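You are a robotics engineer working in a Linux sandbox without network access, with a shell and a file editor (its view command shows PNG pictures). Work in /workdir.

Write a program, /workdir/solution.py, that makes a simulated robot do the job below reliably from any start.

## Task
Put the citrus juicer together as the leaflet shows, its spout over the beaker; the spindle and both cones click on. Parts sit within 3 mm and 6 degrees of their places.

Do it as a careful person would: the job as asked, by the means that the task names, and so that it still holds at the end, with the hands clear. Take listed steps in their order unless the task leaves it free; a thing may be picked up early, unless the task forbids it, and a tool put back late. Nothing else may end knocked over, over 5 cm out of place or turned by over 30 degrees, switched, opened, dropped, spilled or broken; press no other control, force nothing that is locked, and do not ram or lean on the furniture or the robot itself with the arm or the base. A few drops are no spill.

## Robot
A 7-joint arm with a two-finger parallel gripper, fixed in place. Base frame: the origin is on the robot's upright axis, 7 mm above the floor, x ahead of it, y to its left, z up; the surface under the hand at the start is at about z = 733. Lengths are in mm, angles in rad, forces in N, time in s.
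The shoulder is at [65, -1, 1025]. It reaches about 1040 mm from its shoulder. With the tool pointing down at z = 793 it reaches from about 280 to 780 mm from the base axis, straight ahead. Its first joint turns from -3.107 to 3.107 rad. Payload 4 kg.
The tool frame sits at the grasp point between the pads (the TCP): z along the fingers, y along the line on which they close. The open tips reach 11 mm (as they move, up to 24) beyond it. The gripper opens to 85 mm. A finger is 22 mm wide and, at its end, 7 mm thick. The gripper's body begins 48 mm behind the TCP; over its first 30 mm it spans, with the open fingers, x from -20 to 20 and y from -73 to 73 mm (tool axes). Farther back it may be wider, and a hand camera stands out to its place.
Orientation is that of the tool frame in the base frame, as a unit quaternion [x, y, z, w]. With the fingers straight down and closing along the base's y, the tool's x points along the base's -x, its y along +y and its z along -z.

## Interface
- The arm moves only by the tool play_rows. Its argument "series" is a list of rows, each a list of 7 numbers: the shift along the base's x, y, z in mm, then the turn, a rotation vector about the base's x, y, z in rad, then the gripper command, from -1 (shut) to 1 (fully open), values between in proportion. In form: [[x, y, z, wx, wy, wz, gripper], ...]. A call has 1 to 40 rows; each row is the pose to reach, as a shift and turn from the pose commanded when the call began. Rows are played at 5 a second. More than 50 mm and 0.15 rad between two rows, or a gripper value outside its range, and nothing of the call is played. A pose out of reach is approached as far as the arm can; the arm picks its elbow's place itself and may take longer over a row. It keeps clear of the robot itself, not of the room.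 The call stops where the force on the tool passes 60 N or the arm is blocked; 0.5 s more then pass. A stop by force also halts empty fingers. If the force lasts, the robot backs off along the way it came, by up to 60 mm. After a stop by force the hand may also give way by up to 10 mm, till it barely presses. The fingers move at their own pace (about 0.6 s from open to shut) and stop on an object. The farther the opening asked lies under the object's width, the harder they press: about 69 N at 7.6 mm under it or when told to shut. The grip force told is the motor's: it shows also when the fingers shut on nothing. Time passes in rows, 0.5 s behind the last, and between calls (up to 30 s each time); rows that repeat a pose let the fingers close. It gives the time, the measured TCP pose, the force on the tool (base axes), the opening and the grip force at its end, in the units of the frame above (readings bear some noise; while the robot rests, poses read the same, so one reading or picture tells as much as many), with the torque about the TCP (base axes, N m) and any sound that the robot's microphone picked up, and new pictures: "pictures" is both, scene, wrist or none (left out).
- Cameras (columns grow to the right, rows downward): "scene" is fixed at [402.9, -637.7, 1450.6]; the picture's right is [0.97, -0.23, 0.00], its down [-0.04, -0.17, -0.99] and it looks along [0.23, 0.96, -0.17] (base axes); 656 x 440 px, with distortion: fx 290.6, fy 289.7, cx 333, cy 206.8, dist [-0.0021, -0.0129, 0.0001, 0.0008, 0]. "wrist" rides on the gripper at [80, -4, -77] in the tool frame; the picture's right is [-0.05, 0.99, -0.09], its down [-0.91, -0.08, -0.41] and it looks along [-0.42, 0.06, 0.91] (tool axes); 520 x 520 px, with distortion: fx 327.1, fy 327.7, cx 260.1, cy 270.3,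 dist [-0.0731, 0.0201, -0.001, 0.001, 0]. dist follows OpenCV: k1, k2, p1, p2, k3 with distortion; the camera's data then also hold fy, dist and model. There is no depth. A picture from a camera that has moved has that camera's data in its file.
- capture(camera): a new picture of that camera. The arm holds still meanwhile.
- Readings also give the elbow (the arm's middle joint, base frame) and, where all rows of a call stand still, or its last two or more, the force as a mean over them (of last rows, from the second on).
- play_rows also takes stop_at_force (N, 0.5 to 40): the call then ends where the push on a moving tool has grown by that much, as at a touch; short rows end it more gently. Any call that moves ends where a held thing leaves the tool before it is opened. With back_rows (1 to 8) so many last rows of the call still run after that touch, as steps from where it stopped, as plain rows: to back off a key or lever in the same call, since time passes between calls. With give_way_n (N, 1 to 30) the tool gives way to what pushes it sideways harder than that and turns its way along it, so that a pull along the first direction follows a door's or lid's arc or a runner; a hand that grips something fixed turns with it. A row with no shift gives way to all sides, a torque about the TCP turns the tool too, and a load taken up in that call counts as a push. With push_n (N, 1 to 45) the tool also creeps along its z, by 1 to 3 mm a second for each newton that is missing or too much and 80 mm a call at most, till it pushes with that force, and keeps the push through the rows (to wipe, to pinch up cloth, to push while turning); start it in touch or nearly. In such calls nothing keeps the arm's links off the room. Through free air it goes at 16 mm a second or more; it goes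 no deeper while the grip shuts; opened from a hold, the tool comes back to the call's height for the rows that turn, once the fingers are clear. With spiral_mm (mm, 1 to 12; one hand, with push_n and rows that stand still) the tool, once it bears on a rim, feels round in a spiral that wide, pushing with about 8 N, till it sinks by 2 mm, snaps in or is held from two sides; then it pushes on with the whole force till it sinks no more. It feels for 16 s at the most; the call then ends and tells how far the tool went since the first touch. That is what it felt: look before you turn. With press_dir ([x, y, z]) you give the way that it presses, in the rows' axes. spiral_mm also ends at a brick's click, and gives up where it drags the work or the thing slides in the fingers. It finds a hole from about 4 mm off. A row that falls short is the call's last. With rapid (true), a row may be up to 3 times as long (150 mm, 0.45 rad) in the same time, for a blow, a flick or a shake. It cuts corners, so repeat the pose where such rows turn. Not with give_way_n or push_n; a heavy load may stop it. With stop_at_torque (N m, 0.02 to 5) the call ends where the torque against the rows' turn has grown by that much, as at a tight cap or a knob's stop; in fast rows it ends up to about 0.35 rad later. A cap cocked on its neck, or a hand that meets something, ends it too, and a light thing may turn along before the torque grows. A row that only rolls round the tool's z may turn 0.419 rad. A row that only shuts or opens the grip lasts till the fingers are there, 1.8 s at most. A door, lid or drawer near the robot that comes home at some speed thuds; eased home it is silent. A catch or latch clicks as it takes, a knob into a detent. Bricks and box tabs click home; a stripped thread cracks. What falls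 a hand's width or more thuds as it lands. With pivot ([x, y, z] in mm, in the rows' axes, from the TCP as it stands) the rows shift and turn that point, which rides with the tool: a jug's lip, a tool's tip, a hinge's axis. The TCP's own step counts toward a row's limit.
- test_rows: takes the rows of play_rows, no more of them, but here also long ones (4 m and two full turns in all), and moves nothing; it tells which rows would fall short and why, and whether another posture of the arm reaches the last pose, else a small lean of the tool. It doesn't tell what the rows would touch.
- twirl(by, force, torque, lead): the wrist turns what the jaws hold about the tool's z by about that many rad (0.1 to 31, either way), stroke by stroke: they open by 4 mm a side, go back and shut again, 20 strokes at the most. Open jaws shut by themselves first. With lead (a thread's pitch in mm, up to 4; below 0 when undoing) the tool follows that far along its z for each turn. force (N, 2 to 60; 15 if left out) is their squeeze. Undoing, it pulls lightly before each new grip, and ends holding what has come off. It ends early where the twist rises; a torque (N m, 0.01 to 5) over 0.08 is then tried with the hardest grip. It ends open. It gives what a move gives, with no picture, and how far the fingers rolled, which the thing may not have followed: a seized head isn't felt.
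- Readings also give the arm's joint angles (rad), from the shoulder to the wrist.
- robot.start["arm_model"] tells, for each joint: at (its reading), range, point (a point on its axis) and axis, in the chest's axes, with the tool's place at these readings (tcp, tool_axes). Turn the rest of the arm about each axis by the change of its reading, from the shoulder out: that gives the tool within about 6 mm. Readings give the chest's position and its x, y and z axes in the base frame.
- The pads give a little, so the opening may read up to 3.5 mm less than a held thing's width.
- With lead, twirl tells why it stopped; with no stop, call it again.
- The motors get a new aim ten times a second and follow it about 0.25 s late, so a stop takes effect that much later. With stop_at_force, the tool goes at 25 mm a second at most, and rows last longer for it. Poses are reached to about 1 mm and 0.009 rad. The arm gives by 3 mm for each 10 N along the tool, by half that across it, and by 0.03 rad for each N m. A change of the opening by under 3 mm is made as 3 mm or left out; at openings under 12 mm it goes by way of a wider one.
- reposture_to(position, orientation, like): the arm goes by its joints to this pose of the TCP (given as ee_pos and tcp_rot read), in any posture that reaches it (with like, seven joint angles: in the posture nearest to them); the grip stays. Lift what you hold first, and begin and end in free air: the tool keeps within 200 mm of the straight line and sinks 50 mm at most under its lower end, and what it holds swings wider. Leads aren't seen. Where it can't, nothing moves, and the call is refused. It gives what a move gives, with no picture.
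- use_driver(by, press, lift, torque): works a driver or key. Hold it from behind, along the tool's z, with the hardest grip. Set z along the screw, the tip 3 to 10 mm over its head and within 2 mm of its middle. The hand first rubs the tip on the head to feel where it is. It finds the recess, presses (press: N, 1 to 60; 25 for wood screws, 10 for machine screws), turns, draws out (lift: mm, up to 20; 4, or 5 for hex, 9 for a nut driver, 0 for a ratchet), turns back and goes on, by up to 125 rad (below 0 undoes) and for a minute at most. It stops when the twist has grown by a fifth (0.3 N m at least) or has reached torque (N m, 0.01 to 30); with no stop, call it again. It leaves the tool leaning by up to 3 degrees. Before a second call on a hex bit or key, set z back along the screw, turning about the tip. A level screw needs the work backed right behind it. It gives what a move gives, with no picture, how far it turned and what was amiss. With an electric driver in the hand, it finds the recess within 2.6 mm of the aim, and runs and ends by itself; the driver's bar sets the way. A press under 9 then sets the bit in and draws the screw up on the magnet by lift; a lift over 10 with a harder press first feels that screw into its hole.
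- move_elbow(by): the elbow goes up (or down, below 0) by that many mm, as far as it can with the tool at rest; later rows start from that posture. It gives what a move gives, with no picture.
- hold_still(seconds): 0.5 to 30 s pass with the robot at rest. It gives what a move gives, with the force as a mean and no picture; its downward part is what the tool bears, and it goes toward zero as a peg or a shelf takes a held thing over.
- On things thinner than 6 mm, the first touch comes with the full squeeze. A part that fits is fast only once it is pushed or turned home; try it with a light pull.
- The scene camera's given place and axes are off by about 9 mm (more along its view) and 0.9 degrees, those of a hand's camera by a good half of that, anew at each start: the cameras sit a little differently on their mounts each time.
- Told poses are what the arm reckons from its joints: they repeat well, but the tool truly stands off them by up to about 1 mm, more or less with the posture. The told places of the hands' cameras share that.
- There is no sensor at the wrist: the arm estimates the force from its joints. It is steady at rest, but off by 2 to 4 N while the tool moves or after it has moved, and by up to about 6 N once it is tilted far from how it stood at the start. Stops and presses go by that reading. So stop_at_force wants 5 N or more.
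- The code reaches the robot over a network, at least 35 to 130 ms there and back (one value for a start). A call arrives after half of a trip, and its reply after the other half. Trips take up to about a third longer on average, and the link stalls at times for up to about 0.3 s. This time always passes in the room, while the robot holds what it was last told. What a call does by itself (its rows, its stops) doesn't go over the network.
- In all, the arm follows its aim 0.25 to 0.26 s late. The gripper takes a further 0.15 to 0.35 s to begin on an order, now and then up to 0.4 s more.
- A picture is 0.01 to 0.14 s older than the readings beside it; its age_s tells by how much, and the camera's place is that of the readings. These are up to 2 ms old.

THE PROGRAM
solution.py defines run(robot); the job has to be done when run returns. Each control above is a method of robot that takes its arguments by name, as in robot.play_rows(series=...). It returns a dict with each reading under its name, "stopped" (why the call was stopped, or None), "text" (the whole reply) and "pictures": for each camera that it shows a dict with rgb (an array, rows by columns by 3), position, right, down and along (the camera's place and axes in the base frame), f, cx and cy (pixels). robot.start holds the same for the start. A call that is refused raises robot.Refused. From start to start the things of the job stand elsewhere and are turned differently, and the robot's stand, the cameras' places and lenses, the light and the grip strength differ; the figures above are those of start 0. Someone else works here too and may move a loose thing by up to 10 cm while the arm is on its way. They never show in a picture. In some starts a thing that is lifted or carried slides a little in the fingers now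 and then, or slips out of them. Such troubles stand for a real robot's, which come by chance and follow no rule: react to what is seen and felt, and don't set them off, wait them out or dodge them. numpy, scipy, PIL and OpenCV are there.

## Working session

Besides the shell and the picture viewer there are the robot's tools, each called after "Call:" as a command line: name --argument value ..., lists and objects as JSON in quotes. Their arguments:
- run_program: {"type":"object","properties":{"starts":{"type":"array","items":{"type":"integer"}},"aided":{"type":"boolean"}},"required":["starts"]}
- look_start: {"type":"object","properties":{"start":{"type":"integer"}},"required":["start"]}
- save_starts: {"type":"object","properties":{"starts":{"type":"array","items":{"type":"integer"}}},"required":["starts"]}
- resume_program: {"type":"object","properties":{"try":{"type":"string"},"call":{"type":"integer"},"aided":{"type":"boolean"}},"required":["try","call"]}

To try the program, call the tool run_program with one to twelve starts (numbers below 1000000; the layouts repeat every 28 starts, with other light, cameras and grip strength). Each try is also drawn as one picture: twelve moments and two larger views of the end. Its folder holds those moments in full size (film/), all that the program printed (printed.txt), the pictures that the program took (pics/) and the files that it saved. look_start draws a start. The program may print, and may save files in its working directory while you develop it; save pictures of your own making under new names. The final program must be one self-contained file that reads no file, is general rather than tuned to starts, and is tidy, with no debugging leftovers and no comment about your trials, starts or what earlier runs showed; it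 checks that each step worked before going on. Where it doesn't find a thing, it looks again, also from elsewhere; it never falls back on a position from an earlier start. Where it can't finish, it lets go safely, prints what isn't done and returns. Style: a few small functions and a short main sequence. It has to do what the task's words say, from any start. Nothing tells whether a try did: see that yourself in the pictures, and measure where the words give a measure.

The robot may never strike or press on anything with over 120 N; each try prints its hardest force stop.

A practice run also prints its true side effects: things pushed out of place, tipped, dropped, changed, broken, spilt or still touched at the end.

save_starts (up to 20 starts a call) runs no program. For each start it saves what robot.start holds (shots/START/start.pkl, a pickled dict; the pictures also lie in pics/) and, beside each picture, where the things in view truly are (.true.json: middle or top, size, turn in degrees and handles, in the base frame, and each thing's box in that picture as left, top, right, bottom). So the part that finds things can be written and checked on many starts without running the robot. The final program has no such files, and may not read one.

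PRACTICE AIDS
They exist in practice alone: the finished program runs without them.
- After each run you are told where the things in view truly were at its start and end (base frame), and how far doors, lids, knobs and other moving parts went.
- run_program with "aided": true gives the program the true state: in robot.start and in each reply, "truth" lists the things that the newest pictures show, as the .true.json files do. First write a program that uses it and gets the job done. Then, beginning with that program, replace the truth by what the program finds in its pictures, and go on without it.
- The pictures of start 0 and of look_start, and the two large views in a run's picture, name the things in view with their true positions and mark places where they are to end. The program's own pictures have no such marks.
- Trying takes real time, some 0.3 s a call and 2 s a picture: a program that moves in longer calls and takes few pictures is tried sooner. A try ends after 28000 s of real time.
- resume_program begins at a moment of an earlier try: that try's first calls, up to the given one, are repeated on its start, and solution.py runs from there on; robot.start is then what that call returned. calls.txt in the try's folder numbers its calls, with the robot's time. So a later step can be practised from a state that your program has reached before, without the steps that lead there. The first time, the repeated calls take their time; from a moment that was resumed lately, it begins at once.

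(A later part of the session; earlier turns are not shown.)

Call:
run_program --starts '[170,172,173,174,175,176,177,178,179,180,181,182]' --aided true

```text
start 170: the program ran to its end; ended at 795 s after 200 calls; force stops 0; side effects: none; picture: runs/030_start170/film.png
truly, at the start (base frame, mm): juicer base middle [399.0, 398.0, 796.0], turned -24.0 degrees; drip dish middle [487.0, 100.0, 749.0], turned 100.0 degrees; juice beaker middle [613.0, 119.0, 772.0], turned 33.0 degrees; seal ring middle [544.0, 439.0, 746.0], turned -98.0 degrees; spouted juice bowl middle [715.0, 231.0, 769.0], turned 59.0 degrees; pulp strainer middle [162.0, 394.0, 754.0], turned 59.0 degrees; pulp paddle middle [537.0, 56.0, 748.0], turned 28.0 degrees; dust cover middle [264.0, 553.0, 782.0], turned 142.0 degrees; drive spindle middle [565.0, 294.0, 784.0], turned 92.0 degrees; small lime cone middle [304.0, 222.0, 761.0], turned -71.0 degrees; large orange cone middle [443.0, 240.0, 768.0], turned -102.0 degrees; feeding flower middle [685.0, -66.0, 757.0], turned -178.0 degrees; feeding flower middle [732.0, -65.0, 757.0], turned -178.0 degrees
truly, at the end (base frame, mm): juicer base middle [399.0, 399.0, 796.0], turned -24.0 degrees; drip dish middle [376.0, 346.0, 756.0], turned -136.0 degrees; juice beaker middle [376.0, 346.0, 783.0], turned 80.0 degrees; spouted juice bowl middle [407.0, 418.0, 861.0], turned -25.0 degrees; pulp strainer middle [414.0, 430.0, 879.0], turned 35.0 degrees; pulp paddle middle [412.0, 431.0, 879.0], turned 149.0 degrees; dust cover middle [415.0, 430.0, 925.0], turned 118.0 degrees; large orange cone middle [413.0, 431.0, 913.0], turned -86.0 degrees; spindle block middle [564.0, 293.0, 755.0], turned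 -28.0 degrees; juicer leaflet middle [648.0, 589.0, 874.0], turned -39.0 degrees
truly, parts that move: pizza box inner wall turns from 90 (shut) to 0 (open) degrees: 0 at the start, 0 to 0 on the way, 0 at the end; pizza box wall top turns from 90 (shut) to 0 (open) degrees: -0 at the start, -0 to -0 on the way, -0 at the end; pizza box front wall turns from 90 (shut) to 0 (open) degrees: -0 at the start, -0 to -0 on the way, -0 at the end; pizza box right front ear turns from 90 (shut) to 0 (open) degrees: -0 at the start, -0 to -0 on the way, -0 at the end; pizza box left front ear turns from 90 (shut) to 0 (open) degrees: -0 at the start, -0 to -0 on the way, -0 at the end
The juicer is put together.
calls 201 real 2608 cpu 423

start 172: the program ran to its end; ended at 860 s after 257 calls; force stops 0; side effects: none; picture: runs/030_start172/film.png
truly, at the start (base frame, mm): juicer base middle [468.0, -236.0, 804.0], turned 44.0 degrees; drip dish middle [293.0, -226.0, 753.0], turned 18.0 degrees; juice beaker middle [444.0, -633.0, 778.0], turned 24.0 degrees; seal ring middle [641.0, -426.0, 750.0], turned 127.0 degrees; spouted juice bowl middle [631.0, -25.0, 774.0], turned 67.0 degrees; pulp strainer middle [369.0, 24.0, 758.0], turned -134.0 degrees; pulp paddle middle [454.0, -501.0, 752.0], turned 9.0 degrees; dust cover middle [591.0, -614.0, 788.0], turned -18.0 degrees; drive spindle middle [404.0, -430.0, 790.0], turned 9.0 degrees; small lime cone middle [662.0, -237.0, 766.0], turned -19.0 degrees; large orange cone middle [548.0, -470.0, 773.0], turned 36.0 degrees; spindle block middle [404.0, -430.0, 759.0], turned -118.0 degrees
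truly, at the end (base frame, mm): juicer base middle [471.0, -235.0, 804.0], turned 45.0 degrees; drip dish middle [515.0, -277.0, 760.0], turned 83.0 degrees; juice beaker middle [515.0, -276.0, 789.0], turned -160.0 degrees; spouted juice bowl middle [456.0, -219.0, 873.0], turned 45.0 degrees; pulp strainer middle [446.0, -209.0, 893.0], turned 140.0 degrees; pulp paddle middle [444.0, -208.0, 893.0], turned 43.0 degrees; dust cover middle [447.0, -208.0, 942.0], turned 5.0 degrees; large orange cone middle [444.0, -208.0, 929.0], turned 50.0 degrees; spindle block middle [404.0, -430.0, 759.0], turned -118.0 degrees
truly, parts that move: pizza box right front ear turns from 90 (shut) to 0 (open) degrees: -0 at the start, -0 to -0 on the way, -0 at the end; pizza box inner wall turns from 90 (shut) to 0 (open) degrees: 0 at the start, 0 to 0 on the way, 0 at the end; pizza box right side turns from 90 (shut) to 0 (open) degrees: 0 at the start, 0 to 0 on the way, 0 at the end; pizza box left lid wing turns from 90 (shut) to 0 (open) degrees: 0 at the start, 0 to 0 on the way, 0 at the end; pizza box left back ear turns from 90 (shut) to 0 (open) degrees: 0 at the start, 0 to 0 on the way, 0 at the end; pizza box lid turns from 90 (shut) to 0 (open) degrees: 0 at the start, 0 to 0 on the way, 0 at the end; pizza box back wall turns from 90 (shut) to 0 (open) degrees: -0 at the start, -0 to -0 on the way, -0 at the end; pizza box lid flap turns from 90 (shut) to 0 (open) degrees: 0 at the start, 0 to 0 on the way, 0 at the end
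The juicer is put together.
calls 258 real 2573 cpu 377

start 173: the program ran to its end; ended at 854 s after 223 calls; force stops 0; side effects: none; picture: runs/030_start173/film.png
truly, at the start (base frame, mm): juicer base middle [515.0, 370.0, 792.0], turned 158.0 degrees; drip dish middle [417.0, 246.0, 739.0], turned -41.0 degrees; juice beaker middle [692.0, 383.0, 766.0], turned -62.0 degrees; seal ring middle [320.0, 288.0, 736.0], turned -101.0 degrees; spouted juice bowl middle [310.0, 530.0, 762.0], turned -72.0 degrees; pulp strainer middle [192.0, 390.0, 744.0], turned -131.0 degrees; pulp paddle middle [691.0, 109.0, 738.0], turned 91.0 degrees; dust cover middle [889.0, 288.0, 776.0], turned -43.0 degrees; drive spindle middle [643.0, 282.0, 779.0], turned -80.0 degrees; small lime cone middle [569.0, 114.0, 753.0], turned -12.0 degrees; large orange cone middle [543.0, 191.0, 760.0], turned -110.0 degrees
truly, at the end (base frame, mm): juicer base middle [515.0, 370.0, 792.0], turned 158.0 degrees; drip dish middle [540.0, 429.0, 747.0], turned 146.0 degrees; juice beaker middle [540.0, 430.0, 778.0], turned -25.0 degrees; spouted juice bowl middle [506.0, 348.0, 866.0], turned 159.0 degrees; pulp strainer middle [501.0, 333.0, 887.0], turned -151.0 degrees; pulp paddle middle [499.0, 334.0, 887.0], turned 160.0 degrees; dust cover middle [501.0, 333.0, 940.0], turned -3.0 degrees; large orange cone middle [500.0, 333.0, 926.0], turned -39.0 degrees; spindle block middle [643.0, 282.0, 746.0], turned 8.0 degrees
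truly, parts that move: pizza box wall top turns from 90 (shut) to 0 (open) degrees: -0 at the start, -0 to -0 on the way, -0 at the end; pizza box front wall turns from 90 (shut) to 0 (open) degrees: -0 at the start, -0 to -0 on the way, -0 at the end; pizza box inner wall turns from 90 (shut) to 0 (open) degrees: 0 at the start, 0 to 0 on the way, 0 at the end; pizza box right front ear turns from 90 (shut) to 0 (open) degrees: -0 at the start, -0 to -0 on the way, -0 at the end; pizza box left front ear turns from 90 (shut) to 0 (open) degrees: -0 at the start, -0 to -0 on the way, -0 at the end
Fitting the pulp strainer: the pulp strainer is not where it was
The juicer is put together.
calls 224 real 2557 cpu 400

start 174: the program did not end by itself; ended at 83 s after 17 calls; force stops 0; side effects: none; picture: runs/030_start174/film.png
truly, at the start (base frame, mm): juicer base middle [133.0, 539.0, 805.0], turned 147.0 degrees; drip dish middle [274.0, 666.0, 753.0], turned -116.0 degrees; juice beaker middle [313.0, 420.0, 779.0], turned 75.0 degrees; seal ring middle [186.0, 299.0, 749.0], turned 6.0 degrees; spouted juice bowl middle [520.0, 518.0, 775.0], turned 73.0 degrees; pulp strainer middle [-101.0, 580.0, 758.0], turned 121.0 degrees; pulp paddle middle [544.0, 363.0, 752.0], turned 153.0 degrees; dust cover middle [31.0, 716.0, 789.0], turned 53.0 degrees; drive spindle middle [307.0, 499.0, 792.0], turned 11.0 degrees; small lime cone middle [46.0, 381.0, 766.0], turned -36.0 degrees; large orange cone middle [390.0, 315.0, 774.0], turned 131.0 degrees; spindle block middle [307.0, 499.0, 759.0], turned 1.0 degrees
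truly, at the end (base frame, mm): juicer base middle [133.0, 539.0, 805.0], turned 147.0 degrees; drip dish middle [274.0, 666.0, 753.0], turned -116.0 degrees; juice beaker middle [313.0, 420.0, 779.0], turned 75.0 degrees; seal ring middle [186.0, 299.0, 749.0], turned 6.0 degrees; spouted juice bowl middle [520.0, 518.0, 775.0], turned 73.0 degrees; pulp strainer middle [-101.0, 580.0, 758.0], turned 121.0 degrees; pulp paddle middle [544.0, 363.0, 752.0], turned 153.0 degrees; dust cover middle [31.0, 716.0, 789.0], turned 53.0 degrees; drive spindle middle [307.0, 499.0, 792.0], turned 11.0 degrees; small lime cone middle [46.0, 381.0, 766.0], turned -36.0 degrees; large orange cone middle [390.0, 315.0, 774.0], turned 131.0 degrees; spindle block middle [307.0, 499.0, 759.0], turned 1.0 degrees; juicer leaflet middle [342.0, 814.0, 877.0], turned -35.0 degrees; pizza box inner wall middle [-245.0, 730.0, 746.0], turned to 0.0 degrees (shut 90.0, open 0.0)
truly, parts that move: pizza box inner wall turns from 90 (shut) to 0 (open) degrees: 0 at the start, 0 to 0 on the way, 0 at the end

start 175: the program ran to its end; ended at 798 s after 217 calls; force stops 0; side effects: none; picture: runs/030_start175/film.png
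truly, at the start (base frame, mm): juicer base middle [485.0, 475.0, 792.0], turned -64.0 degrees; drip dish middle [229.0, 473.0, 744.0], turned -69.0 degrees; juice beaker middle [415.0, 165.0, 768.0], turned -84.0 degrees; seal ring middle [285.0, 447.0, 741.0], turned -46.0 degrees; spouted juice bowl middle [732.0, 318.0, 764.0], turned 160.0 degrees; pulp strainer middle [120.0, 589.0, 748.0], turned 3.0 degrees; pulp paddle middle [465.0, 207.0, 743.0], turned -85.0 degrees; dust cover middle [326.0, 689.0, 778.0], turned 26.0 degrees; drive spindle middle [545.0, 375.0, 780.0], turned -163.0 degrees; small lime cone middle [495.0, 106.0, 756.0], turned 82.0 degrees; large orange cone middle [358.0, 339.0, 763.0], turned 1.0 degrees; feeding flower middle [686.0, -7.0, 753.0], turned 84.0 degrees; feeding flower middle [681.0, -57.0, 753.0], turned 84.0 degrees; feeding flower middle [692.0, 44.0, 753.0], turned 84.0 degrees; feeding flower middle [675.0, -108.0, 753.0], turned 84.0 degrees; flower block middle [683.0, -32.0, 742.0], turned -96.0 degrees
truly, at the end (base frame, mm): juicer base middle [485.0, 475.0, 792.0], turned -64.0 degrees; drip dish middle [432.0, 449.0, 750.0], turned -153.0 degrees; juice beaker middle [432.0, 450.0, 779.0], turned -78.0 degrees; spouted juice bowl middle [504.0, 485.0, 860.0], turned -66.0 degrees; pulp strainer middle [518.0, 491.0, 879.0], turned -51.0 degrees; pulp paddle middle [517.0, 490.0, 879.0], turned -73.0 degrees; dust cover middle [519.0, 491.0, 927.0], turned 2.0 degrees; large orange cone middle [517.0, 491.0, 914.0], turned 27.0 degrees; juicer leaflet middle [659.0, 608.0, 868.0], turned -53.0 degrees; spindle block middle [545.0, 375.0, 749.0], turned -66.0 degrees
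truly, parts that move: pizza box left front ear turns from 90 (shut) to 0 (open) degrees: -0 at the start, -0 to -0 on the way, -0 at the end; pizza box inner wall turns from 90 (shut) to 0 (open) degrees: 0 at the start, 0 to 0 on the way, 0 at the end; pizza box wall top turns from 90 (shut) to 0 (open) degrees: -0 at the start, -0 to -0 on the way, -0 at the end; pizza box front wall turns from 90 (shut) to 0 (open) degrees: -0 at the start, -0 to -0 on the way, -0 at the end; pizza box right front ear turns from 90 (shut) to 0 (open) degrees: -0 at the start, -0 to -0 on the way, -0 at the end
The juicer is put together.
calls 218 real 2534 cpu 395

start 176: the program ran to its end; ended at 906 s after 224 calls; force stops 0; side effects: none; picture: runs/030_start176/film.png
truly, at the start (base frame, mm): juicer base middle [421.0, -252.0, 794.0], turned -86.0 degrees; drip dish middle [362.0, -159.0, 741.0], turned 162.0 degrees; juice beaker middle [614.0, -258.0, 767.0], turned -146.0 degrees; seal ring middle [286.0, -254.0, 738.0], turned 146.0 degrees; spouted juice bowl middle [480.0, -91.0, 763.0], turned -9.0 degrees; pulp strainer middle [324.0, 56.0, 747.0], turned 36.0 degrees; pulp paddle middle [527.0, -370.0, 740.0], turned -33.0 degrees; dust cover middle [575.0, -530.0, 778.0], turned 56.0 degrees; drive spindle middle [388.0, -392.0, 780.0], turned -71.0 degrees; small lime cone middle [297.0, -510.0, 755.0], turned 139.0 degrees; large orange cone middle [441.0, -589.0, 762.0], turned 110.0 degrees; pizza box inner wall middle [384.0, 253.0, 734.0], turned to 0.0 degrees (shut 90.0, open 0.0); pizza box wall top middle [385.0, 280.0, 734.0], turned to -0.0 degrees (shut 90.0, open 0.0); pizza box right front ear middle [496.0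, 303.0, 734.0], turned to -0.0 degrees (shut 90.0, open 0.0)
truly, at the end (base frame, mm): juicer base middle [421.0, -252.0, 794.0], turned -86.0 degrees; drip dish middle [358.0, -257.0, 749.0], turned -64.0 degrees; juice beaker middle [358.0, -257.0, 779.0], turned -127.0 degrees; spouted juice bowl middle [445.0, -251.0, 866.0], turned -87.0 degrees; pulp strainer middle [460.0, -249.0, 887.0], turned 79.0 degrees; pulp paddle middle [461.0, -250.0, 887.0], turned -87.0 degrees; dust cover middle [461.0, -249.0, 938.0], turned 70.0 degrees; large orange cone middle [460.0, -250.0, 924.0], turned 104.0 degrees; spindle block middle [388.0, -392.0, 748.0], turned -123.0 degrees
truly, parts that move: pizza box inner wall turns from 90 (shut) to 0 (open) degrees: 0 at the start, 0 to 0 on the way, 0 at the end; pizza box wall top turns from 90 (shut) to 0 (open) degrees: -0 at the start, -0 to -0 on the way, -0 at the end; pizza box right front ear turns from 90 (shut) to 0 (open) degrees: -0 at the start, -0 to -0 on the way, -0 at the end; pizza box left back ear turns from 90 (shut) to 0 (open) degrees: 0 at the start, 0 to 0 on the way, 0 at the end; pizza box back wall turns from 90 (shut) to 0 (open) degrees: -0 at the start, -0 to -0 on the way, -0 at the end; pizza box left side turns from 90 (shut) to 0 (open) degrees: 0 at the start, 0 to 0 on the way, 0 at the end; pizza box left lid wing turns from 90 (shut) to 0 (open) degrees: 0 at the start, 0 to 0 on the way, 0 at the end; pizza box right side turns from 90 (shut) to 0 (open) degrees: 0 at the start, 0 to 0 on the way, 0 at the end
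Fitting the lime cone: the lime cone is not where it was
The juicer is put together.
calls 225 real 2731 cpu 478

start 177: the program ran to its end; ended at 839 s after 221 calls; force stops 0; side effects: none; picture: runs/030_start177/film.png
truly, at the start (base frame, mm): juicer base middle [374.0, 563.0, 806.0], turned -52.0 degrees; drip dish middle [168.0, 404.0, 757.0], turned 139.0 degrees; juice beaker middle [259.0, 439.0, 782.0], turned -139.0 degrees; seal ring middle [252.0, 337.0, 754.0], turned -71.0 degrees; spouted juice bowl middle [245.0, 696.0, 778.0], turned 66.0 degrees; pulp strainer middle [52.0, 609.0, 762.0], turned -173.0 degrees; pulp paddle middle [321.0, 301.0, 756.0], turned 173.0 degrees; dust cover middle [487.0, 165.0, 792.0], turned -123.0 degrees; drive spindle middle [584.0, 242.0, 794.0], turned 77.0 degrees; small lime cone middle [531.0, 482.0, 770.0], turned -100.0 degrees; large orange cone middle [687.0, 361.0, 777.0], turned -58.0 degrees; spindle block middle [584.0, 242.0, 763.0], turned -52.0 degrees; feeding flower middle [579.0, 82.0, 765.0], turned 129.0 degrees
truly, at the end (base frame, mm): juicer base middle [374.0, 563.0, 806.0], turned -52.0 degrees; drip dish middle [327.0, 527.0, 764.0], turned -163.0 degrees; juice beaker middle [326.0, 528.0, 793.0], turned -171.0 degrees; spouted juice bowl middle [392.0, 577.0, 875.0], turned -52.0 degrees; pulp strainer middle [404.0, 587.0, 894.0], turned 116.0 degrees; pulp paddle middle [404.0, 586.0, 894.0], turned -53.0 degrees; dust cover middle [404.0, 587.0, 943.0], turned -85.0 degrees; large orange cone middle [404.0, 585.0, 930.0], turned -30.0 degrees; juicer leaflet middle [593.0, 667.0, 882.0], turned -55.0 degrees
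truly, parts that move: pizza box inner wall turns from 90 (shut) to 0 (open) degrees: 0 at the start, 0 to 0 on the way, 0 at the end; pizza box wall top turns from 90 (shut) to 0 (open) degrees: -0 at the start, -0 to -0 on the way, -0 at the end; pizza box right front ear turns from 90 (shut) to 0 (open) degrees: -0 at the start, -0 to -0 on the way, -0 at the end; pizza box front wall turns from 90 (shut) to 0 (open) degrees: -0 at the start, -0 to -0 on the way, -0 at the end; pizza box left front ear turns from 90 (shut) to 0 (open) degrees: -0 at the start, -0 to -0 on the way, -0 at the end
The juicer is put together.
calls 222 real 2575 cpu 405

start 178: the program ran to its end; ended at 962 s after 207 calls; force stops 0; side effects: none; picture: runs/030_start178/film.png
truly, at the start (base frame, mm): juicer base middle [499.0, -258.0, 788.0], turned -80.0 degrees; drip dish middle [527.0, -129.0, 738.0], turned 143.0 degrees; juice beaker middle [535.0, -396.0, 763.0], turned -18.0 degrees; seal ring middle [318.0, -188.0, 735.0], turned -123.0 degrees; spouted juice bowl middle [730.0, -550.0, 759.0], turned 62.0 degrees; pulp strainer middle [313.0, -5.0, 743.0], turned -69.0 degrees; pulp paddle middle [493.0, -539.0, 737.0], turned -149.0 degrees; dust cover middle [491.0, -11.0, 773.0], turned 59.0 degrees; drive spindle middle [431.0, -421.0, 775.0], turned 27.0 degrees; small lime cone middle [293.0, -585.0, 751.0], turned -74.0 degrees; large orange cone middle [327.0, -450.0, 758.0], turned -87.0 degrees; juicer leaflet middle [745.0, -163.0, 863.0], turned -90.0 degrees; spindle block middle [431.0, -421.0, 744.0], turned -92.0 degrees
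truly, at the end (base frame, mm): juicer base middle [499.0, -258.0, 788.0], turned -80.0 degrees; drip dish middle [438.0, -270.0, 745.0], turned -106.0 degrees; juice beaker middle [438.0, -270.0, 774.0], turned 23.0 degrees; seal ring middle [536.0, -251.0, 834.0], turned -71.0 degrees; spouted juice bowl middle [713.0, -547.0, 759.0], turned 88.0 degrees; pulp strainer middle [313.0, -5.0, 743.0], turned -69.0 degrees; pulp paddle middle [493.0, -539.0, 737.0], turned -149.0 degrees; dust cover middle [491.0, -11.0, 773.0], turned 59.0 degrees; drive spindle middle [536.0, -251.0, 870.0], turned 49.0 degrees; small lime cone middle [293.0, -585.0, 751.0], turned -74.0 degrees; large orange cone middle [327.0, -450.0, 758.0], turned -87.0 degrees; hanging eye nut middle [530.0, -754.0, 750.0], turned 57.0 degrees; spindle block middle [431.0, -421.0, 744.0], turned -92.0 degrees; feeding flower middle [459.0, -756.0, 746.0], turned 44.0 degrees; feeder cover middle [606.0, -865.0, 745.0], turned -30.0 degrees; juicer leaflet middle [753.0, -159.0, 863.0], turned -89.0 degrees
truly, parts that move: pizza box right side turns from 90 (shut) to 0 (open) degrees: 0 at the start, 0 to 0 on the way, 0 at the end; pizza box back wall turns from 90 (shut) to 0 (open) degrees: -0 at the start, -0 to -0 on the way, -0 at the end; pizza box left back ear turns from 90 (shut) to 0 (open) degrees: 0 at the start, 0 to 0 on the way, 0 at the end; pizza box lid turns from 90 (shut) to 0 (open) degrees: 0 at the start, 0 to 0 on the way, 0 at the end; pizza box left lid wing turns from 90 (shut) to 0 (open) degrees: 0 at the start, 0 to 0 on the way, 0 at the end; pizza box inner wall turns from 90 (shut) to 0 (open) degrees: 0 at the start, 0 to 0 on the way, 0 at the end; pizza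 box wall top turns from 90 (shut) to 0 (open) degrees: -0 at the start, -0 to -0 on the way, -0 at the end; pizza box right front ear turns from 90 (shut) to 0 (open) degrees: -0 at the start, -0 to -0 on the way, -0 at the end
Fitting the juice bowl: stopped in row 5: the held thing left the tool; the commanded pose is now the measured one
Fitting the juice bowl: a pose is out of reach
Fitting the juice bowl: a pose is out of reach
Fitting the juice bowl: a pose is out of reach
Fitting the juice bowl: stopped in row 5: the held thing left the tool; the commanded pose is now the measured one
Fitting the juice bowl: a pose is out of reach
Stopped: the juice bowl could not be fitted. Not fitted: juice bowl, pulp strainer, pulp paddle, lime cone, orange cone, dust cover.
calls 208 real 3063 cpu 791

start 179: the program ran to its end; ended at 817 s after 211 calls; force stops 0; side effects: none; picture: runs/030_start179/film.png
truly, at the start (base frame, mm): juicer base middle [623.0, 348.0, 794.0], turned -3.0 degrees; drip dish middle [373.0, 426.0, 744.0], turned -113.0 degrees; juice beaker middle [460.0, 124.0, 769.0], turned -149.0 degrees; seal ring middle [453.0, 336.0, 741.0], turned -16.0 degrees; spouted juice bowl middle [767.0, 20.0, 765.0], turned 169.0 degrees; pulp strainer middle [416.0, 627.0, 749.0], turned -132.0 degrees; pulp paddle middle [315.0, 168.0, 743.0], turned 12.0 degrees; dust cover middle [586.0, 671.0, 779.0], turned -13.0 degrees; drive spindle middle [336.0, 309.0, 781.0], turned -131.0 degrees; small lime cone middle [607.0, 174.0, 757.0], turned 162.0 degrees; large orange cone middle [465.0, 223.0, 764.0], turned 168.0 degrees; spindle block middle [336.0, 309.0, 750.0], turned -114.0 degrees; feeding flower middle [325.0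, -80.0, 754.0], turned 118.0 degrees; feeding flower middle [350.0, -127.0, 754.0], turned 118.0 degrees; hanging eye nut middle [589.0, -97.0, 756.0], turned 99.0 degrees; flower block middle [362.0, -151.0, 743.0], turned -62.0 degrees
truly, at the end (base frame, mm): juicer base middle [623.0, 348.0, 794.0], turned -3.0 degrees; drip dish middle [620.0, 288.0, 751.0], turned -156.0 degrees; juice beaker middle [621.0, 288.0, 780.0], turned -82.0 degrees; spouted juice bowl middle [625.0, 371.0, 863.0], turned -2.0 degrees; pulp strainer middle [626.0, 387.0, 883.0], turned -166.0 degrees; pulp paddle middle [626.0, 386.0, 883.0], turned 177.0 degrees; dust cover middle [626.0, 387.0, 932.0], turned -28.0 degrees; large orange cone middle [625.0, 385.0, 919.0], turned 175.0 degrees; juicer leaflet middle [861.0, 326.0, 869.0], turned -99.0 degrees
truly, parts that move: pizza box inner wall turns from 90 (shut) to 0 (open) degrees: 0 at the start, 0 to 0 on the way, 0 at the end; pizza box left front ear turns from 90 (shut) to 0 (open) degrees: -0 at the start, -0 to -0 on the way, -0 at the end; pizza box wall top turns from 90 (shut) to 0 (open) degrees: -0 at the start, -0 to -0 on the way, -0 at the end; pizza box front wall turns from 90 (shut) to 0 (open) degrees: -0 at the start, -0 to -0 on the way, -0 at the end; pizza box right front ear turns from 90 (shut) to 0 (open) degrees: -0 at the start, -0 to -0 on the way, -0 at the end
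The juicer is put together.
calls 212 real 2533 cpu 397

start 180: the program ran to its end; ended at 854 s after 227 calls; force stops 0; side effects: none; picture: runs/030_start180/film.png
truly, at the start (base frame, mm): juicer base middle [425.0, 454.0, 806.0], turned -11.0 degrees; drip dish middle [426.0, 603.0, 755.0], turned 154.0 degrees; juice beaker middle [260.0, 282.0, 781.0], turned -98.0 degrees; seal ring middle [571.0, 233.0, 752.0], turned -32.0 degrees; spouted juice bowl middle [750.0, 483.0, 776.0], turned 54.0 degrees; pulp strainer middle [107.0, 373.0, 760.0], turned 54.0 degrees; pulp paddle middle [357.0, 270.0, 754.0], turned -86.0 degrees; dust cover middle [208.0, 550.0, 791.0], turned 39.0 degrees; drive spindle middle [574.0, 352.0, 793.0], turned 112.0 degrees; small lime cone middle [532.0, 573.0, 768.0], turned 106.0 degrees; large orange cone middle [693.0, 224.0, 775.0], turned 148.0 degrees
truly, at the end (base frame, mm): juicer base middle [425.0, 454.0, 806.0], turned -11.0 degrees; drip dish middle [413.0, 394.0, 762.0], turned -77.0 degrees; juice beaker middle [413.0, 394.0, 792.0], turned -99.0 degrees; spouted juice bowl middle [429.0, 476.0, 876.0], turned -12.0 degrees; pulp strainer middle [432.0, 491.0, 896.0], turned 24.0 degrees; pulp paddle middle [433.0, 492.0, 896.0], turned -12.0 degrees; dust cover middle [433.0, 492.0, 946.0], turned 7.0 degrees; large orange cone middle [433.0, 491.0, 933.0], turned 177.0 degrees; spindle block middle [574.0, 352.0, 761.0], turned -46.0 degrees; juicer leaflet middle [493.0, 754.0, 880.0], turned -9.0 degrees
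truly, parts that move: pizza box right front ear turns from 90 (shut) to 0 (open) degrees: -0 at the start, -0 to -0 on the way, -0 at the end; pizza box inner wall turns from 90 (shut) to 0 (open) degrees: 0 at the start, 0 to 0 on the way, 0 at the end; pizza box wall top turns from 90 (shut) to 0 (open) degrees: -0 at the start, -0 to -0 on the way, -0 at the end; pizza box front wall turns from 90 (shut) to 0 (open) degrees: -0 at the start, -0 to -0 on the way, -0 at the end; pizza box left front ear turns from 90 (shut) to 0 (open) degrees: -0 at the start, -0 to -0 on the way, -0 at the end; pizza box left side turns from 90 (shut) to 0 (open) degrees: 0 at the start, 0 to 0 on the way, 0 at the end
Fitting the juice beaker: the juice beaker is not where it was
The juicer is put together.
calls 228 real 2565 cpu 403

start 181: the program ran to its end; ended at 815 s after 198 calls; force stops 0; side effects: none; picture: runs/030_start181/film.png
truly, at the start (base frame, mm): juicer base middle [604.0, 296.0, 796.0], turned -154.0 degrees; drip dish middle [291.0, 321.0, 747.0], turned -57.0 degrees; juice beaker middle [525.0, 7.0, 771.0], turned 128.0 degrees; seal ring middle [392.0, 314.0, 744.0], turned 137.0 degrees; spouted juice bowl middle [733.0, 119.0, 767.0], turned -163.0 degrees; pulp strainer middle [208.0, 463.0, 752.0], turned 103.0 degrees; pulp paddle middle [521.0, 135.0, 746.0], turned 122.0 degrees; dust cover middle [406.0, 562.0, 781.0], turned -60.0 degrees; drive spindle middle [401.0, 183.0, 783.0], turned 133.0 degrees; small lime cone middle [436.0, 432.0, 760.0], turned -153.0 degrees; large orange cone middle [525.0, 484.0, 766.0], turned -119.0 degrees; spindle block middle [401.0, 183.0, 753.0], turned -64.0 degrees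; pizza box inner wall middle [140.0, 707.0, 741.0], turned to 0.0 degrees (shut 90.0, open 0.0); pizza box wall top middle [126.0, 731.0, 741.0], turned to -0.0 degrees (shut 90.0, open 0.0); pizza box left front ear middle [19.0, 695.0, 741.0], turned to -0.0 degrees (shut 90.0, open 0.0)
truly, at the end (base frame, mm): juicer base middle [604.0, 296.0, 796.0], turned -154.0 degrees; drip dish middle [579.0, 349.0, 754.0], turned -72.0 degrees; juice beaker middle [579.0, 350.0, 782.0], turned -126.0 degrees; spouted juice bowl middle [613.0, 276.0, 863.0], turned -155.0 degrees; pulp strainer middle [620.0, 262.0, 882.0], turned 48.0 degrees; pulp paddle middle [619.0, 263.0, 882.0], turned -154.0 degrees; dust cover middle [620.0, 262.0, 930.0], turned -95.0 degrees; large orange cone middle [620.0, 263.0, 917.0], turned -113.0 degrees; juicer leaflet middle [738.0, 474.0, 872.0], turned -59.0 degrees; spindle block middle [401.0, 183.0, 753.0], turned -64.0 degrees; hanging eye nut middle [780.0, -24.0, 759.0], turned 103.0 degrees
truly, parts that move: pizza box inner wall turns from 90 (shut) to 0 (open) degrees: 0 at the start, 0 to 0 on the way, 0 at the end; pizza box wall top turns from 90 (shut) to 0 (open) degrees: -0 at the start, -0 to -0 on the way, -0 at the end; pizza box left front ear turns from 90 (shut) to 0 (open) degrees: -0 at the start, -0 to -0 on the way, -0 at the end; pizza box front wall turns from 90 (shut) to 0 (open) degrees: -0 at the start, -0 to -0 on the way, -0 at the end; pizza box left side turns from 90 (shut) to 0 (open) degrees: 0 at the start, 0 to 0 on the way, 0 at the end; pizza box right front ear turns from 90 (shut) to 0 (open) degrees: -0 at the start, -0 to -0 on the way, -0 at the end
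The juicer is put together.
calls 199 real 2617 cpu 432

start 182: the program ran to its end; ended at 850 s after 219 calls; force stops 0; side effects: none; picture: runs/030_start182/film.png
truly, at the start (base frame, mm): juicer base middle [629.0, 182.0, 804.0], turned -52.0 degrees; drip dish middle [406.0, 123.0, 750.0], turned 106.0 degrees; juice beaker middle [539.0, -91.0, 777.0], turned 122.0 degrees; seal ring middle [807.0, 201.0, 747.0], turned -4.0 degrees; spouted juice bowl middle [600.0, 403.0, 773.0], turned 168.0 degrees; pulp strainer middle [394.0, 271.0, 755.0], turned -153.0 degrees; pulp paddle middle [710.0, 73.0, 749.0], turned 117.0 degrees; dust cover middle [814.0, -131.0, 787.0], turned -53.0 degrees; drive spindle middle [606.0, -184.0, 790.0], turned 42.0 degrees; small lime cone middle [757.0, 137.0, 764.0], turned 56.0 degrees; large orange cone middle [662.0, 37.0, 771.0], turned 163.0 degrees
truly, at the end (base frame, mm): juicer base middle [629.0, 182.0, 804.0], turned -52.0 degrees; drip dish middle [578.0, 142.0, 758.0], turned -126.0 degrees; juice beaker middle [579.0, 142.0, 789.0], turned 159.0 degrees; spouted juice bowl middle [648.0, 197.0, 877.0], turned -52.0 degrees; pulp strainer middle [662.0, 206.0, 899.0], turned -176.0 degrees; pulp paddle middle [661.0, 205.0, 899.0], turned -61.0 degrees; dust cover middle [663.0, 207.0, 951.0], turned -25.0 degrees; large orange cone middle [661.0, 206.0, 937.0], turned -180.0 degrees; juicer leaflet middle [917.0, 295.0, 874.0], turned -59.0 degrees
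truly, parts that move: pizza box left side turns from 90 (shut) to 0 (open) degrees: 0 at the start, 0 to 0 on the way, 0 at the end; pizza box left back ear turns from 90 (shut) to 0 (open) degrees: 0 at the start, 0 to 0 on the way, 0 at the end; pizza box left front ear turns from 90 (shut) to 0 (open) degrees: -0 at the start, -0 to -0 on the way, -0 at the end; pizza box back wall turns from 90 (shut) to 0 (open) degrees: -0 at the start, -0 to -0 on the way, -0 at the end; pizza box inner wall turns from 90 (shut) to 0 (open) degrees: 0 at the start, 0 to 0 on the way, 0 at the end; pizza box wall top turns from 90 (shut) to 0 (open) degrees: -0 at the start, -0 to -0 on the way, -0 at the end; pizza box front wall turns from 90 (shut) to 0 (open) degrees: -0 at the start, -0 to -0 on the way, -0 at the end; pizza box right front ear turns from 90 (shut) to 0 (open) degrees: -0 at the start, -0 to -0 on the way, -0 at the end
The juicer is put together.
calls 220 real 2583 cpu 420
```

```bash
cd /workdir; ls; ls runs | tail -30; ls runs/030_start174; cat runs/030_start174/printed.txt; cat runs/030_start174/calls.txt | tail -20; free -g; nproc; ps aux --sort=-rss | head
```

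```text
dev
pics
runs
shots
solution.py
src
start0
026_start152
027_start157
027_start158
027_start159
027_start160
027_start161
027_start162
027_start164
027_start165
028_start166
028_start167
028_start168
028_start169
028_start170
028_start171
029_start14
029_start170
029_start30
030_start170
030_start172
030_start173
030_start174
030_start175
030_start176
030_start177
030_start178
030_start179
030_start180
030_start181
030_start182
calls.txt
film
film.png
pics
printed.txt
solution.py
1 7.0 s reposture_to
2 11.2 s play_rows
3 14.6 s play_rows
4 18.1 s play_rows
5 21.5 s play_rows
6 24.9 s play_rows
7 28.4 s play_rows
8 30.1 s move_elbow
9 33.5 s play_rows
10 36.9 s play_rows
11 55.6 s play_rows
12 63.5 s play_rows
13 67.5 s play_rows
14 72.0 s play_rows
15 74.9 s play_rows
16 79.3 s play_rows
17 83.3 s play_rows
               total        used        free      shared  buff/cache   available
Mem:               3           0           3           0           0           3
Swap:              0           0           0
2
USER       PID %CPU %MEM    VSZ   RSS TTY      STAT START   TIME COMMAND
root         1  0.3  0.3  65760 13480 ?        S<Ll 13:41   1:13 /process_api --firecracker-init --addr 0.0.0.0:2024 --max-ws-buffer-size 32768 --block-local-connections --log-vsock-port 5002 --control-vsock-port 5001 --listen-vsock-port 2024 --tcp-readiness-only --auth-required
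agent     6665  0.0  0.1   7112  4236 ?        R    19:45   0:00 ps aux --sort=-rss
agent      451  0.0  0.0   6120  3356 ?        Ss   13:41   0:00 bash /dev/fd/3
agent     6652  0.0  0.0   6120  3348 ?        S    19:45   0:00 bash /dev/fd/3
agent     6666  0.0  0.0   7696  3192 ?        S    19:45   0:00 head
agent     6653  0.0  0.0   5860  2860 ?        S    19:45   0:00 bash /dev/fd/3
root         2  0.0  0.0      0     0 ?        S    13:41   0:00 [kthreadd]
```

```bash
cd /workdir; cat src/a_geometry* src/b_shapes* src/c_parts*
```

```text
"""Puts the citrus juicer together in the order of its leaflet.

Every part is modelled as solids of revolution and is found by matching their edges and colour
in the hand camera's pictures. Lengths are in mm, angles in rad, poses are 4x4 matrices.
"""
from contextlib import suppress
from copy import copy
from dataclasses import dataclass
from functools import cached_property

import cv2
import numpy as np
from scipy.optimize import least_squares
from scipy.spatial.transform import Rotation

X, Y, UP = np.eye(3)


class Trouble(Exception):
    """A step did not work."""


# ---------------------------------------------------------------- geometry

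def pose_of(shift=(0, 0, 0), turn=(0, 0, 0)):
    pose = np.eye(4)
    pose[:3, :3] = cv2.Rodrigues(np.array(turn, float))[0]
    pose[:3, 3] = shift
    return pose


def turned(pose, turn, about=None):
    about = pose[:3, 3] if about is None else about
    return pose_of(about, turn) @ pose_of(-about) @ pose


def shifted(pose, shifts):
    return [pose_of(shift) @ pose for shift in shifts]


def raised_to(pose, height):
    return pose_of(UP * max(height - pose[2, 3], 0)) @ pose


def apply(pose, points):
    return points @ pose[:3, :3].T + pose[:3, 3]


def turn_between(start, end):
    return Rotation.from_matrix(end[:3, :3] @ start[:3, :3].T).as_rotvec()


def swing(start, end):
    """The shortest turn that takes one unit vector to another."""
    normal = np.cross(start, end)
    sine = np.linalg.norm(normal)
    return normal / max(sine, 1e-9) * np.arctan2(sine, start @ end)


def tilt_of(pose):
    return np.linalg.norm(swing(pose[:3, 2], UP))


def level(heading):
    return np.array([np.cos(heading), np.sin(heading), np.zeros_like(heading)]).T


def heading_of(vector):
    return np.arctan2(vector[1], vector[0])


def wrap(angle):
    return (angle + np.pi) % (2 * np.pi) - np.pi


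def all_round(count):
    return np.arange(count) * 2 * np.pi / count


def apart(one, other):
    return np.linalg.norm(one[:2, 3] - other[:2, 3])


def grid(half, step, rises=(0,)):
    """Shifts that fill a level square at each of the rises."""
    ticks = np.arange(-(half // step), half // step + 1) * step
    return np.array([(x, y, z) for z in rises for x in ticks for y in ticks], float)


def tilts(most, step):
    """Turns that tilt an upright thing every way, about a step apart."""
    return [tilt * axis for tilt in np.arange(0, most + step / 2, step)
            for axis in level(all_round(int(2 * np.pi * np.sin(tilt) / step) + 1))]


def ramp(value, low, high):
    return np.clip((value - low) / (high - low), 0, 1)


# ---------------------------------------------------------------- the parts

class Solid:
    """A solid of revolution, given by its anticlockwise outline of (radius, height) corners."""

    def __init__(self, colour, *corners, shift=(0, 0, 0), turn=(0, 0, 0)):
        self.colour, self.pose, self.radius = colour, pose_of(shift, turn), max(corners)[0]
        self.inverse = np.linalg.inv(self.pose)
        corners = np.array(corners, float)
        sides = np.roll(corners, -1, 0) - corners
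        lengths = np.linalg.norm(sides, axis=1)
        slopes = sides / lengths[:, None]
        self.rings = np.array([(*corner, angle, *before, *after)
                               for corner, before, after in zip(corners, np.roll(slopes, 1, 0), slopes)
                               for angle in all_round(int(10 * corner[0] ** 0.5))])
        counts = np.ceil(2 * lengths / self.radius ** 0.5)
        self.wall = np.array([(*(corner + side * (step + 0.5) / count), *slope)
                              for corner, side, slope, count in zip(corners, sides, slopes, counts)
                              for step in np.arange(count)])
        section = cv2.fillPoly(np.zeros((260, 160), np.uint8), [np.int32(corners * 2 + (0.5, 4.5))], 1)
        self.section = cv2.erode(section, np.ones((3, 3))) > 0
        z, r = np.random.default_rng(0).choice(np.argwhere(self.section) / 2 - (2, 0), 30).T
        self.core = self.points(r, z, 2.4 * np.arange(30))
        self.hull = self.points(*np.repeat(corners, 16, 0).T, np.tile(all_round(16), len(corners)))

    def points(self, r, z, angle):
        return apply(self.pose, level(angle) * r[:, None] + UP * z[:, None])

    def contains(self, points):
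        points = apply(self.inverse, points)
        rows = np.clip(points[..., 2] * 2 + 4.5, 0, 259).astype(int)
        columns = np.clip(np.hypot(points[..., 0], points[..., 1]) * 2 + 0.5, 0, 159).astype(int)
        return self.section[rows, columns]

    def edges(self, eye):
        """Short strokes along the creases, and along the silhouette as seen from eye."""
        eye = apply(self.inverse, eye)
        r, z, angle = self.rings.T[:3]
        sight = np.c_[z - eye[2], level(angle) @ eye - r]
        before, after = self.rings[:, 3:5], self.rings[:, 5:]
        edge = ((before * after).sum(1) < 0.7) | ((before * sight).sum(1) * (after * sight).sum(1) < 0)
        r, z, angle = self.rings[edge, :3].T
        strokes = [(self.points(r, z, angle), self.points(r, z, angle + 0.01))]
        r, z, dr, dz = self.wall.T
        cosine = (dz * r - dr * (z - eye[2])) / (dz * np.hypot(*eye[:2]) + 1e-9)
        r, z, dr, dz, cosine = np.c_[self.wall, cosine][(abs(cosine) < 1) & (r > 0)].T
        for angle in (heading_of(eye) + np.arccos(cosine), heading_of(eye) - np.arccos(cosine)):
            strokes.append((self.points(r, z, angle), self.points(r + dr, z + dz, angle)))
        return np.concatenate(strokes, 1)


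class Shape:
    """Solids and straight edges that are fixed to each other; those behind the screens don't show."""

    def __init__(self, *solids, lines=(), screens=()):
        self.solids, self.screens = solids, solids + screens
        beads = [np.linspace(*line, int(5 + np.linalg.norm(np.subtract(*line)) / 4)) for line in lines]
        self.strokes = [(line[:-1], line[1:]) for line in beads]
        self.hull = np.vstack([solid.hull for solid in solids])
        self.radius, self.height = solids[0].radius, self.hull[:, 2].max()

    def edges(self, eye):
        strokes = np.concatenate([solid.edges(eye) for solid in self.solids] + self.strokes, 1)
        rays = eye - strokes[0]
        rays /= np.linalg.norm(rays, axis=1)[:, None]
        steps = strokes[0][:, None] + rays[:, None] * np.linspace(1, 12, 56)[:, None] ** 2
        return strokes[:, ~np.any([solid.contains(steps).any(1) for solid in self.screens], axis=0)]


@dataclass(eq=False)
class Part:
    """A part at the nominal size. Its frame is in the middle of its foot."""
    name: str
    shape: Shape
    seat: tuple = (0, 0, 0)     # where it belongs, in the frame of the base
    guide: "Part" = None        # the part that it is lined up with
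    sink: float = 0             # how deep it goes in
    short: float = 2.2          # how far over its seat it may be let go
    width: float = 0            # between the fingers
    grip: float = 0             # height of the fingertips
    offset: float = 0           # of the grip from the axis
    squeeze: float = 85         # how far under the width the fingers are asked to go
    least_lean: float = -0.3    # of the fingers
    clicks: bool = False
    pointer: Shape = None       # what stands out from the round shape along x
    seated: Shape = None        # what shows of it in the juicer, if not all

    @property
    def shapes(self):
        return [self.shape, self.pointer] if self.pointer else [self.shape]


HOUSING = Solid("blue", (0, -0.9), (59.2, -0.9), (60.2, 81.4), (55.9, 97.4), (55.9, 105.5), (51.7, 105.5),
                (51.7, 97.4), (11, 97.4), (11, 115.5), (7, 115.5), (7, 97.4), (0, 97.4))
TRAY = Solid("black", (0, 0), (37, 0), (37, 6), (34.5, 6), (34.5, 11.5), (31.5, 11.5), (31.5, 6), (0, 6), shift=98 * X)
TRAY_SIDES = [((14, 58 * y, 6), (106, 36 * y, 6)) for y in (1, -1)]
NOTCH_SIDES = [((51.7, 7.1 * y, 105.5), (55.7, 7.7 * y, 105.5)) for y in (1, -1)]
PAN = Solid("metal", (0, 0), (29.8, 0), (30, 16), (26.8, 16), (26.8, 3.5), (0, 3.5))
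CUP = Solid("green", (0, 0.5), (24, 0.5), (27, 66), (24.5, 66), (22, 3), (0, 3))
SEAL = Solid("orange", (11.8, 0.8), (18, 0.8), (18, 9.8), (11.8, 9.8))
BLOCK = Solid("wood", (14, 20), (22, 20), (22, 24), (14, 24))
BASIN = Solid("pale", (12, 10), (46, 10), (46, 0), (50, 0), (50, 10), (64, 10), (64, 58), (61, 58), (61, 14),
              (14.7, 14), (14.7, 42), (11.7, 42))
SPOUT = Solid("pale", (0, 0), (5.5, 0), (5.5, 27), (4, 31), (0, 33), shift=(61.5, 0, 20), turn=1.72 * Y)
SIEVE = Solid("pale", (15.6, 0), (59.5, 0), (60, 23), (66, 23), (66, 26), (57.3, 26), (56.7, 3), (15.6, 3))
HUB = Solid("black", (7, 0), (13, 0), (13, 14), (7, 14))
BLADES = [Solid("black", (0, 12), (3, 12), (3, 50), (0, 50), shift=7 * UP, turn=x * np.pi / 2 * Y) for x in (1, -1)]
SMALL_DOME = Solid("green", (0, 0), (20.8, 0), (20.8, 9.5), (17.7, 19.5), (12, 30.5), (6.4, 38), (2, 42), (0, 42))
LARGE_DOME = Solid("orange", (0, 0), (28.8, 0), (28.8, 12.6), (23, 30), (17, 41), (8, 51.6), (2.5, 56), (0, 56))
BELL = Solid("pale", (0, 8), (64, 8), (64, 10), (56, 10), (52.5, 46.5), (40.5, 60), (0, 68.5))
KNOB = Solid("metal", (0, 69), (11.7, 69), (11.7, 84.8), (0, 84.8))


def stem(above):
    return Solid("black", (0, above), (6, above), (6, 81), (0, 81))


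BASE = Part("juicer base", Shape(HOUSING), pointer=Shape(TRAY, lines=TRAY_SIDES + NOTCH_SIDES, screens=(HOUSING,)))
DISH = Part("drip dish", Shape(PAN), (98, 0, 6.5), BASE, sink=5, width=60, grip=7)
BEAKER = Part("juice beaker", Shape(CUP), (98, 0, 10.5), DISH, sink=12, width=54, grip=42, squeeze=6)
RING = Part("seal ring", Shape(SEAL), (0, 0, 98), BASE, sink=18, short=15.3, width=8, grip=4, offset=14.2, least_lean=0.6)
SPINDLE = Part("drive spindle", Shape(stem(0)), (0, 0, 98), BASE, sink=18, short=5, width=12, grip=52, clicks=True,
               seated=Shape(stem(56)))
BOWL = Part("juice bowl", Shape(BASIN), (0, 0, 98), BASE, sink=8, width=29.5, grip=20,
            pointer=Shape(SPOUT, screens=(BASIN,)))
STRAINER = Part("pulp strainer", Shape(SIEVE), (0, 0, 133), BOWL, sink=23, short=15, width=10, grip=8, offset=61.3)
PADDLE = Part("pulp paddle", Shape(HUB), (0, 0, 140), SPINDLE, sink=40, width=26, grip=2,
              pointer=Shape(*BLADES, screens=(HUB,)))
LIME_CONE = Part("lime cone", Shape(SMALL_DOME), (0, 0, 155), SPINDLE, sink=25, short=5, width=42, grip=2, clicks=True)
ORANGE_CONE = Part("orange cone", Shape(LARGE_DOME), (0, 0, 155), LIME_CONE, sink=20, short=5, width=58, grip=2, clicks=True)
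COVER = Part("dust cover", Shape(BELL, KNOB), (0, 0, 153), STRAINER, sink=6, width=24, grip=71, seated=Shape(KNOB))
LEAFLET_ORDER = [DISH, BEAKER, RING, SPINDLE, BOWL, STRAINER, PADDLE, LIME_CONE, ORANGE_CONE, COVER]
SPINDLE_IN_BLOCK = Shape(stem(24), screens=(BLOCK,))
```

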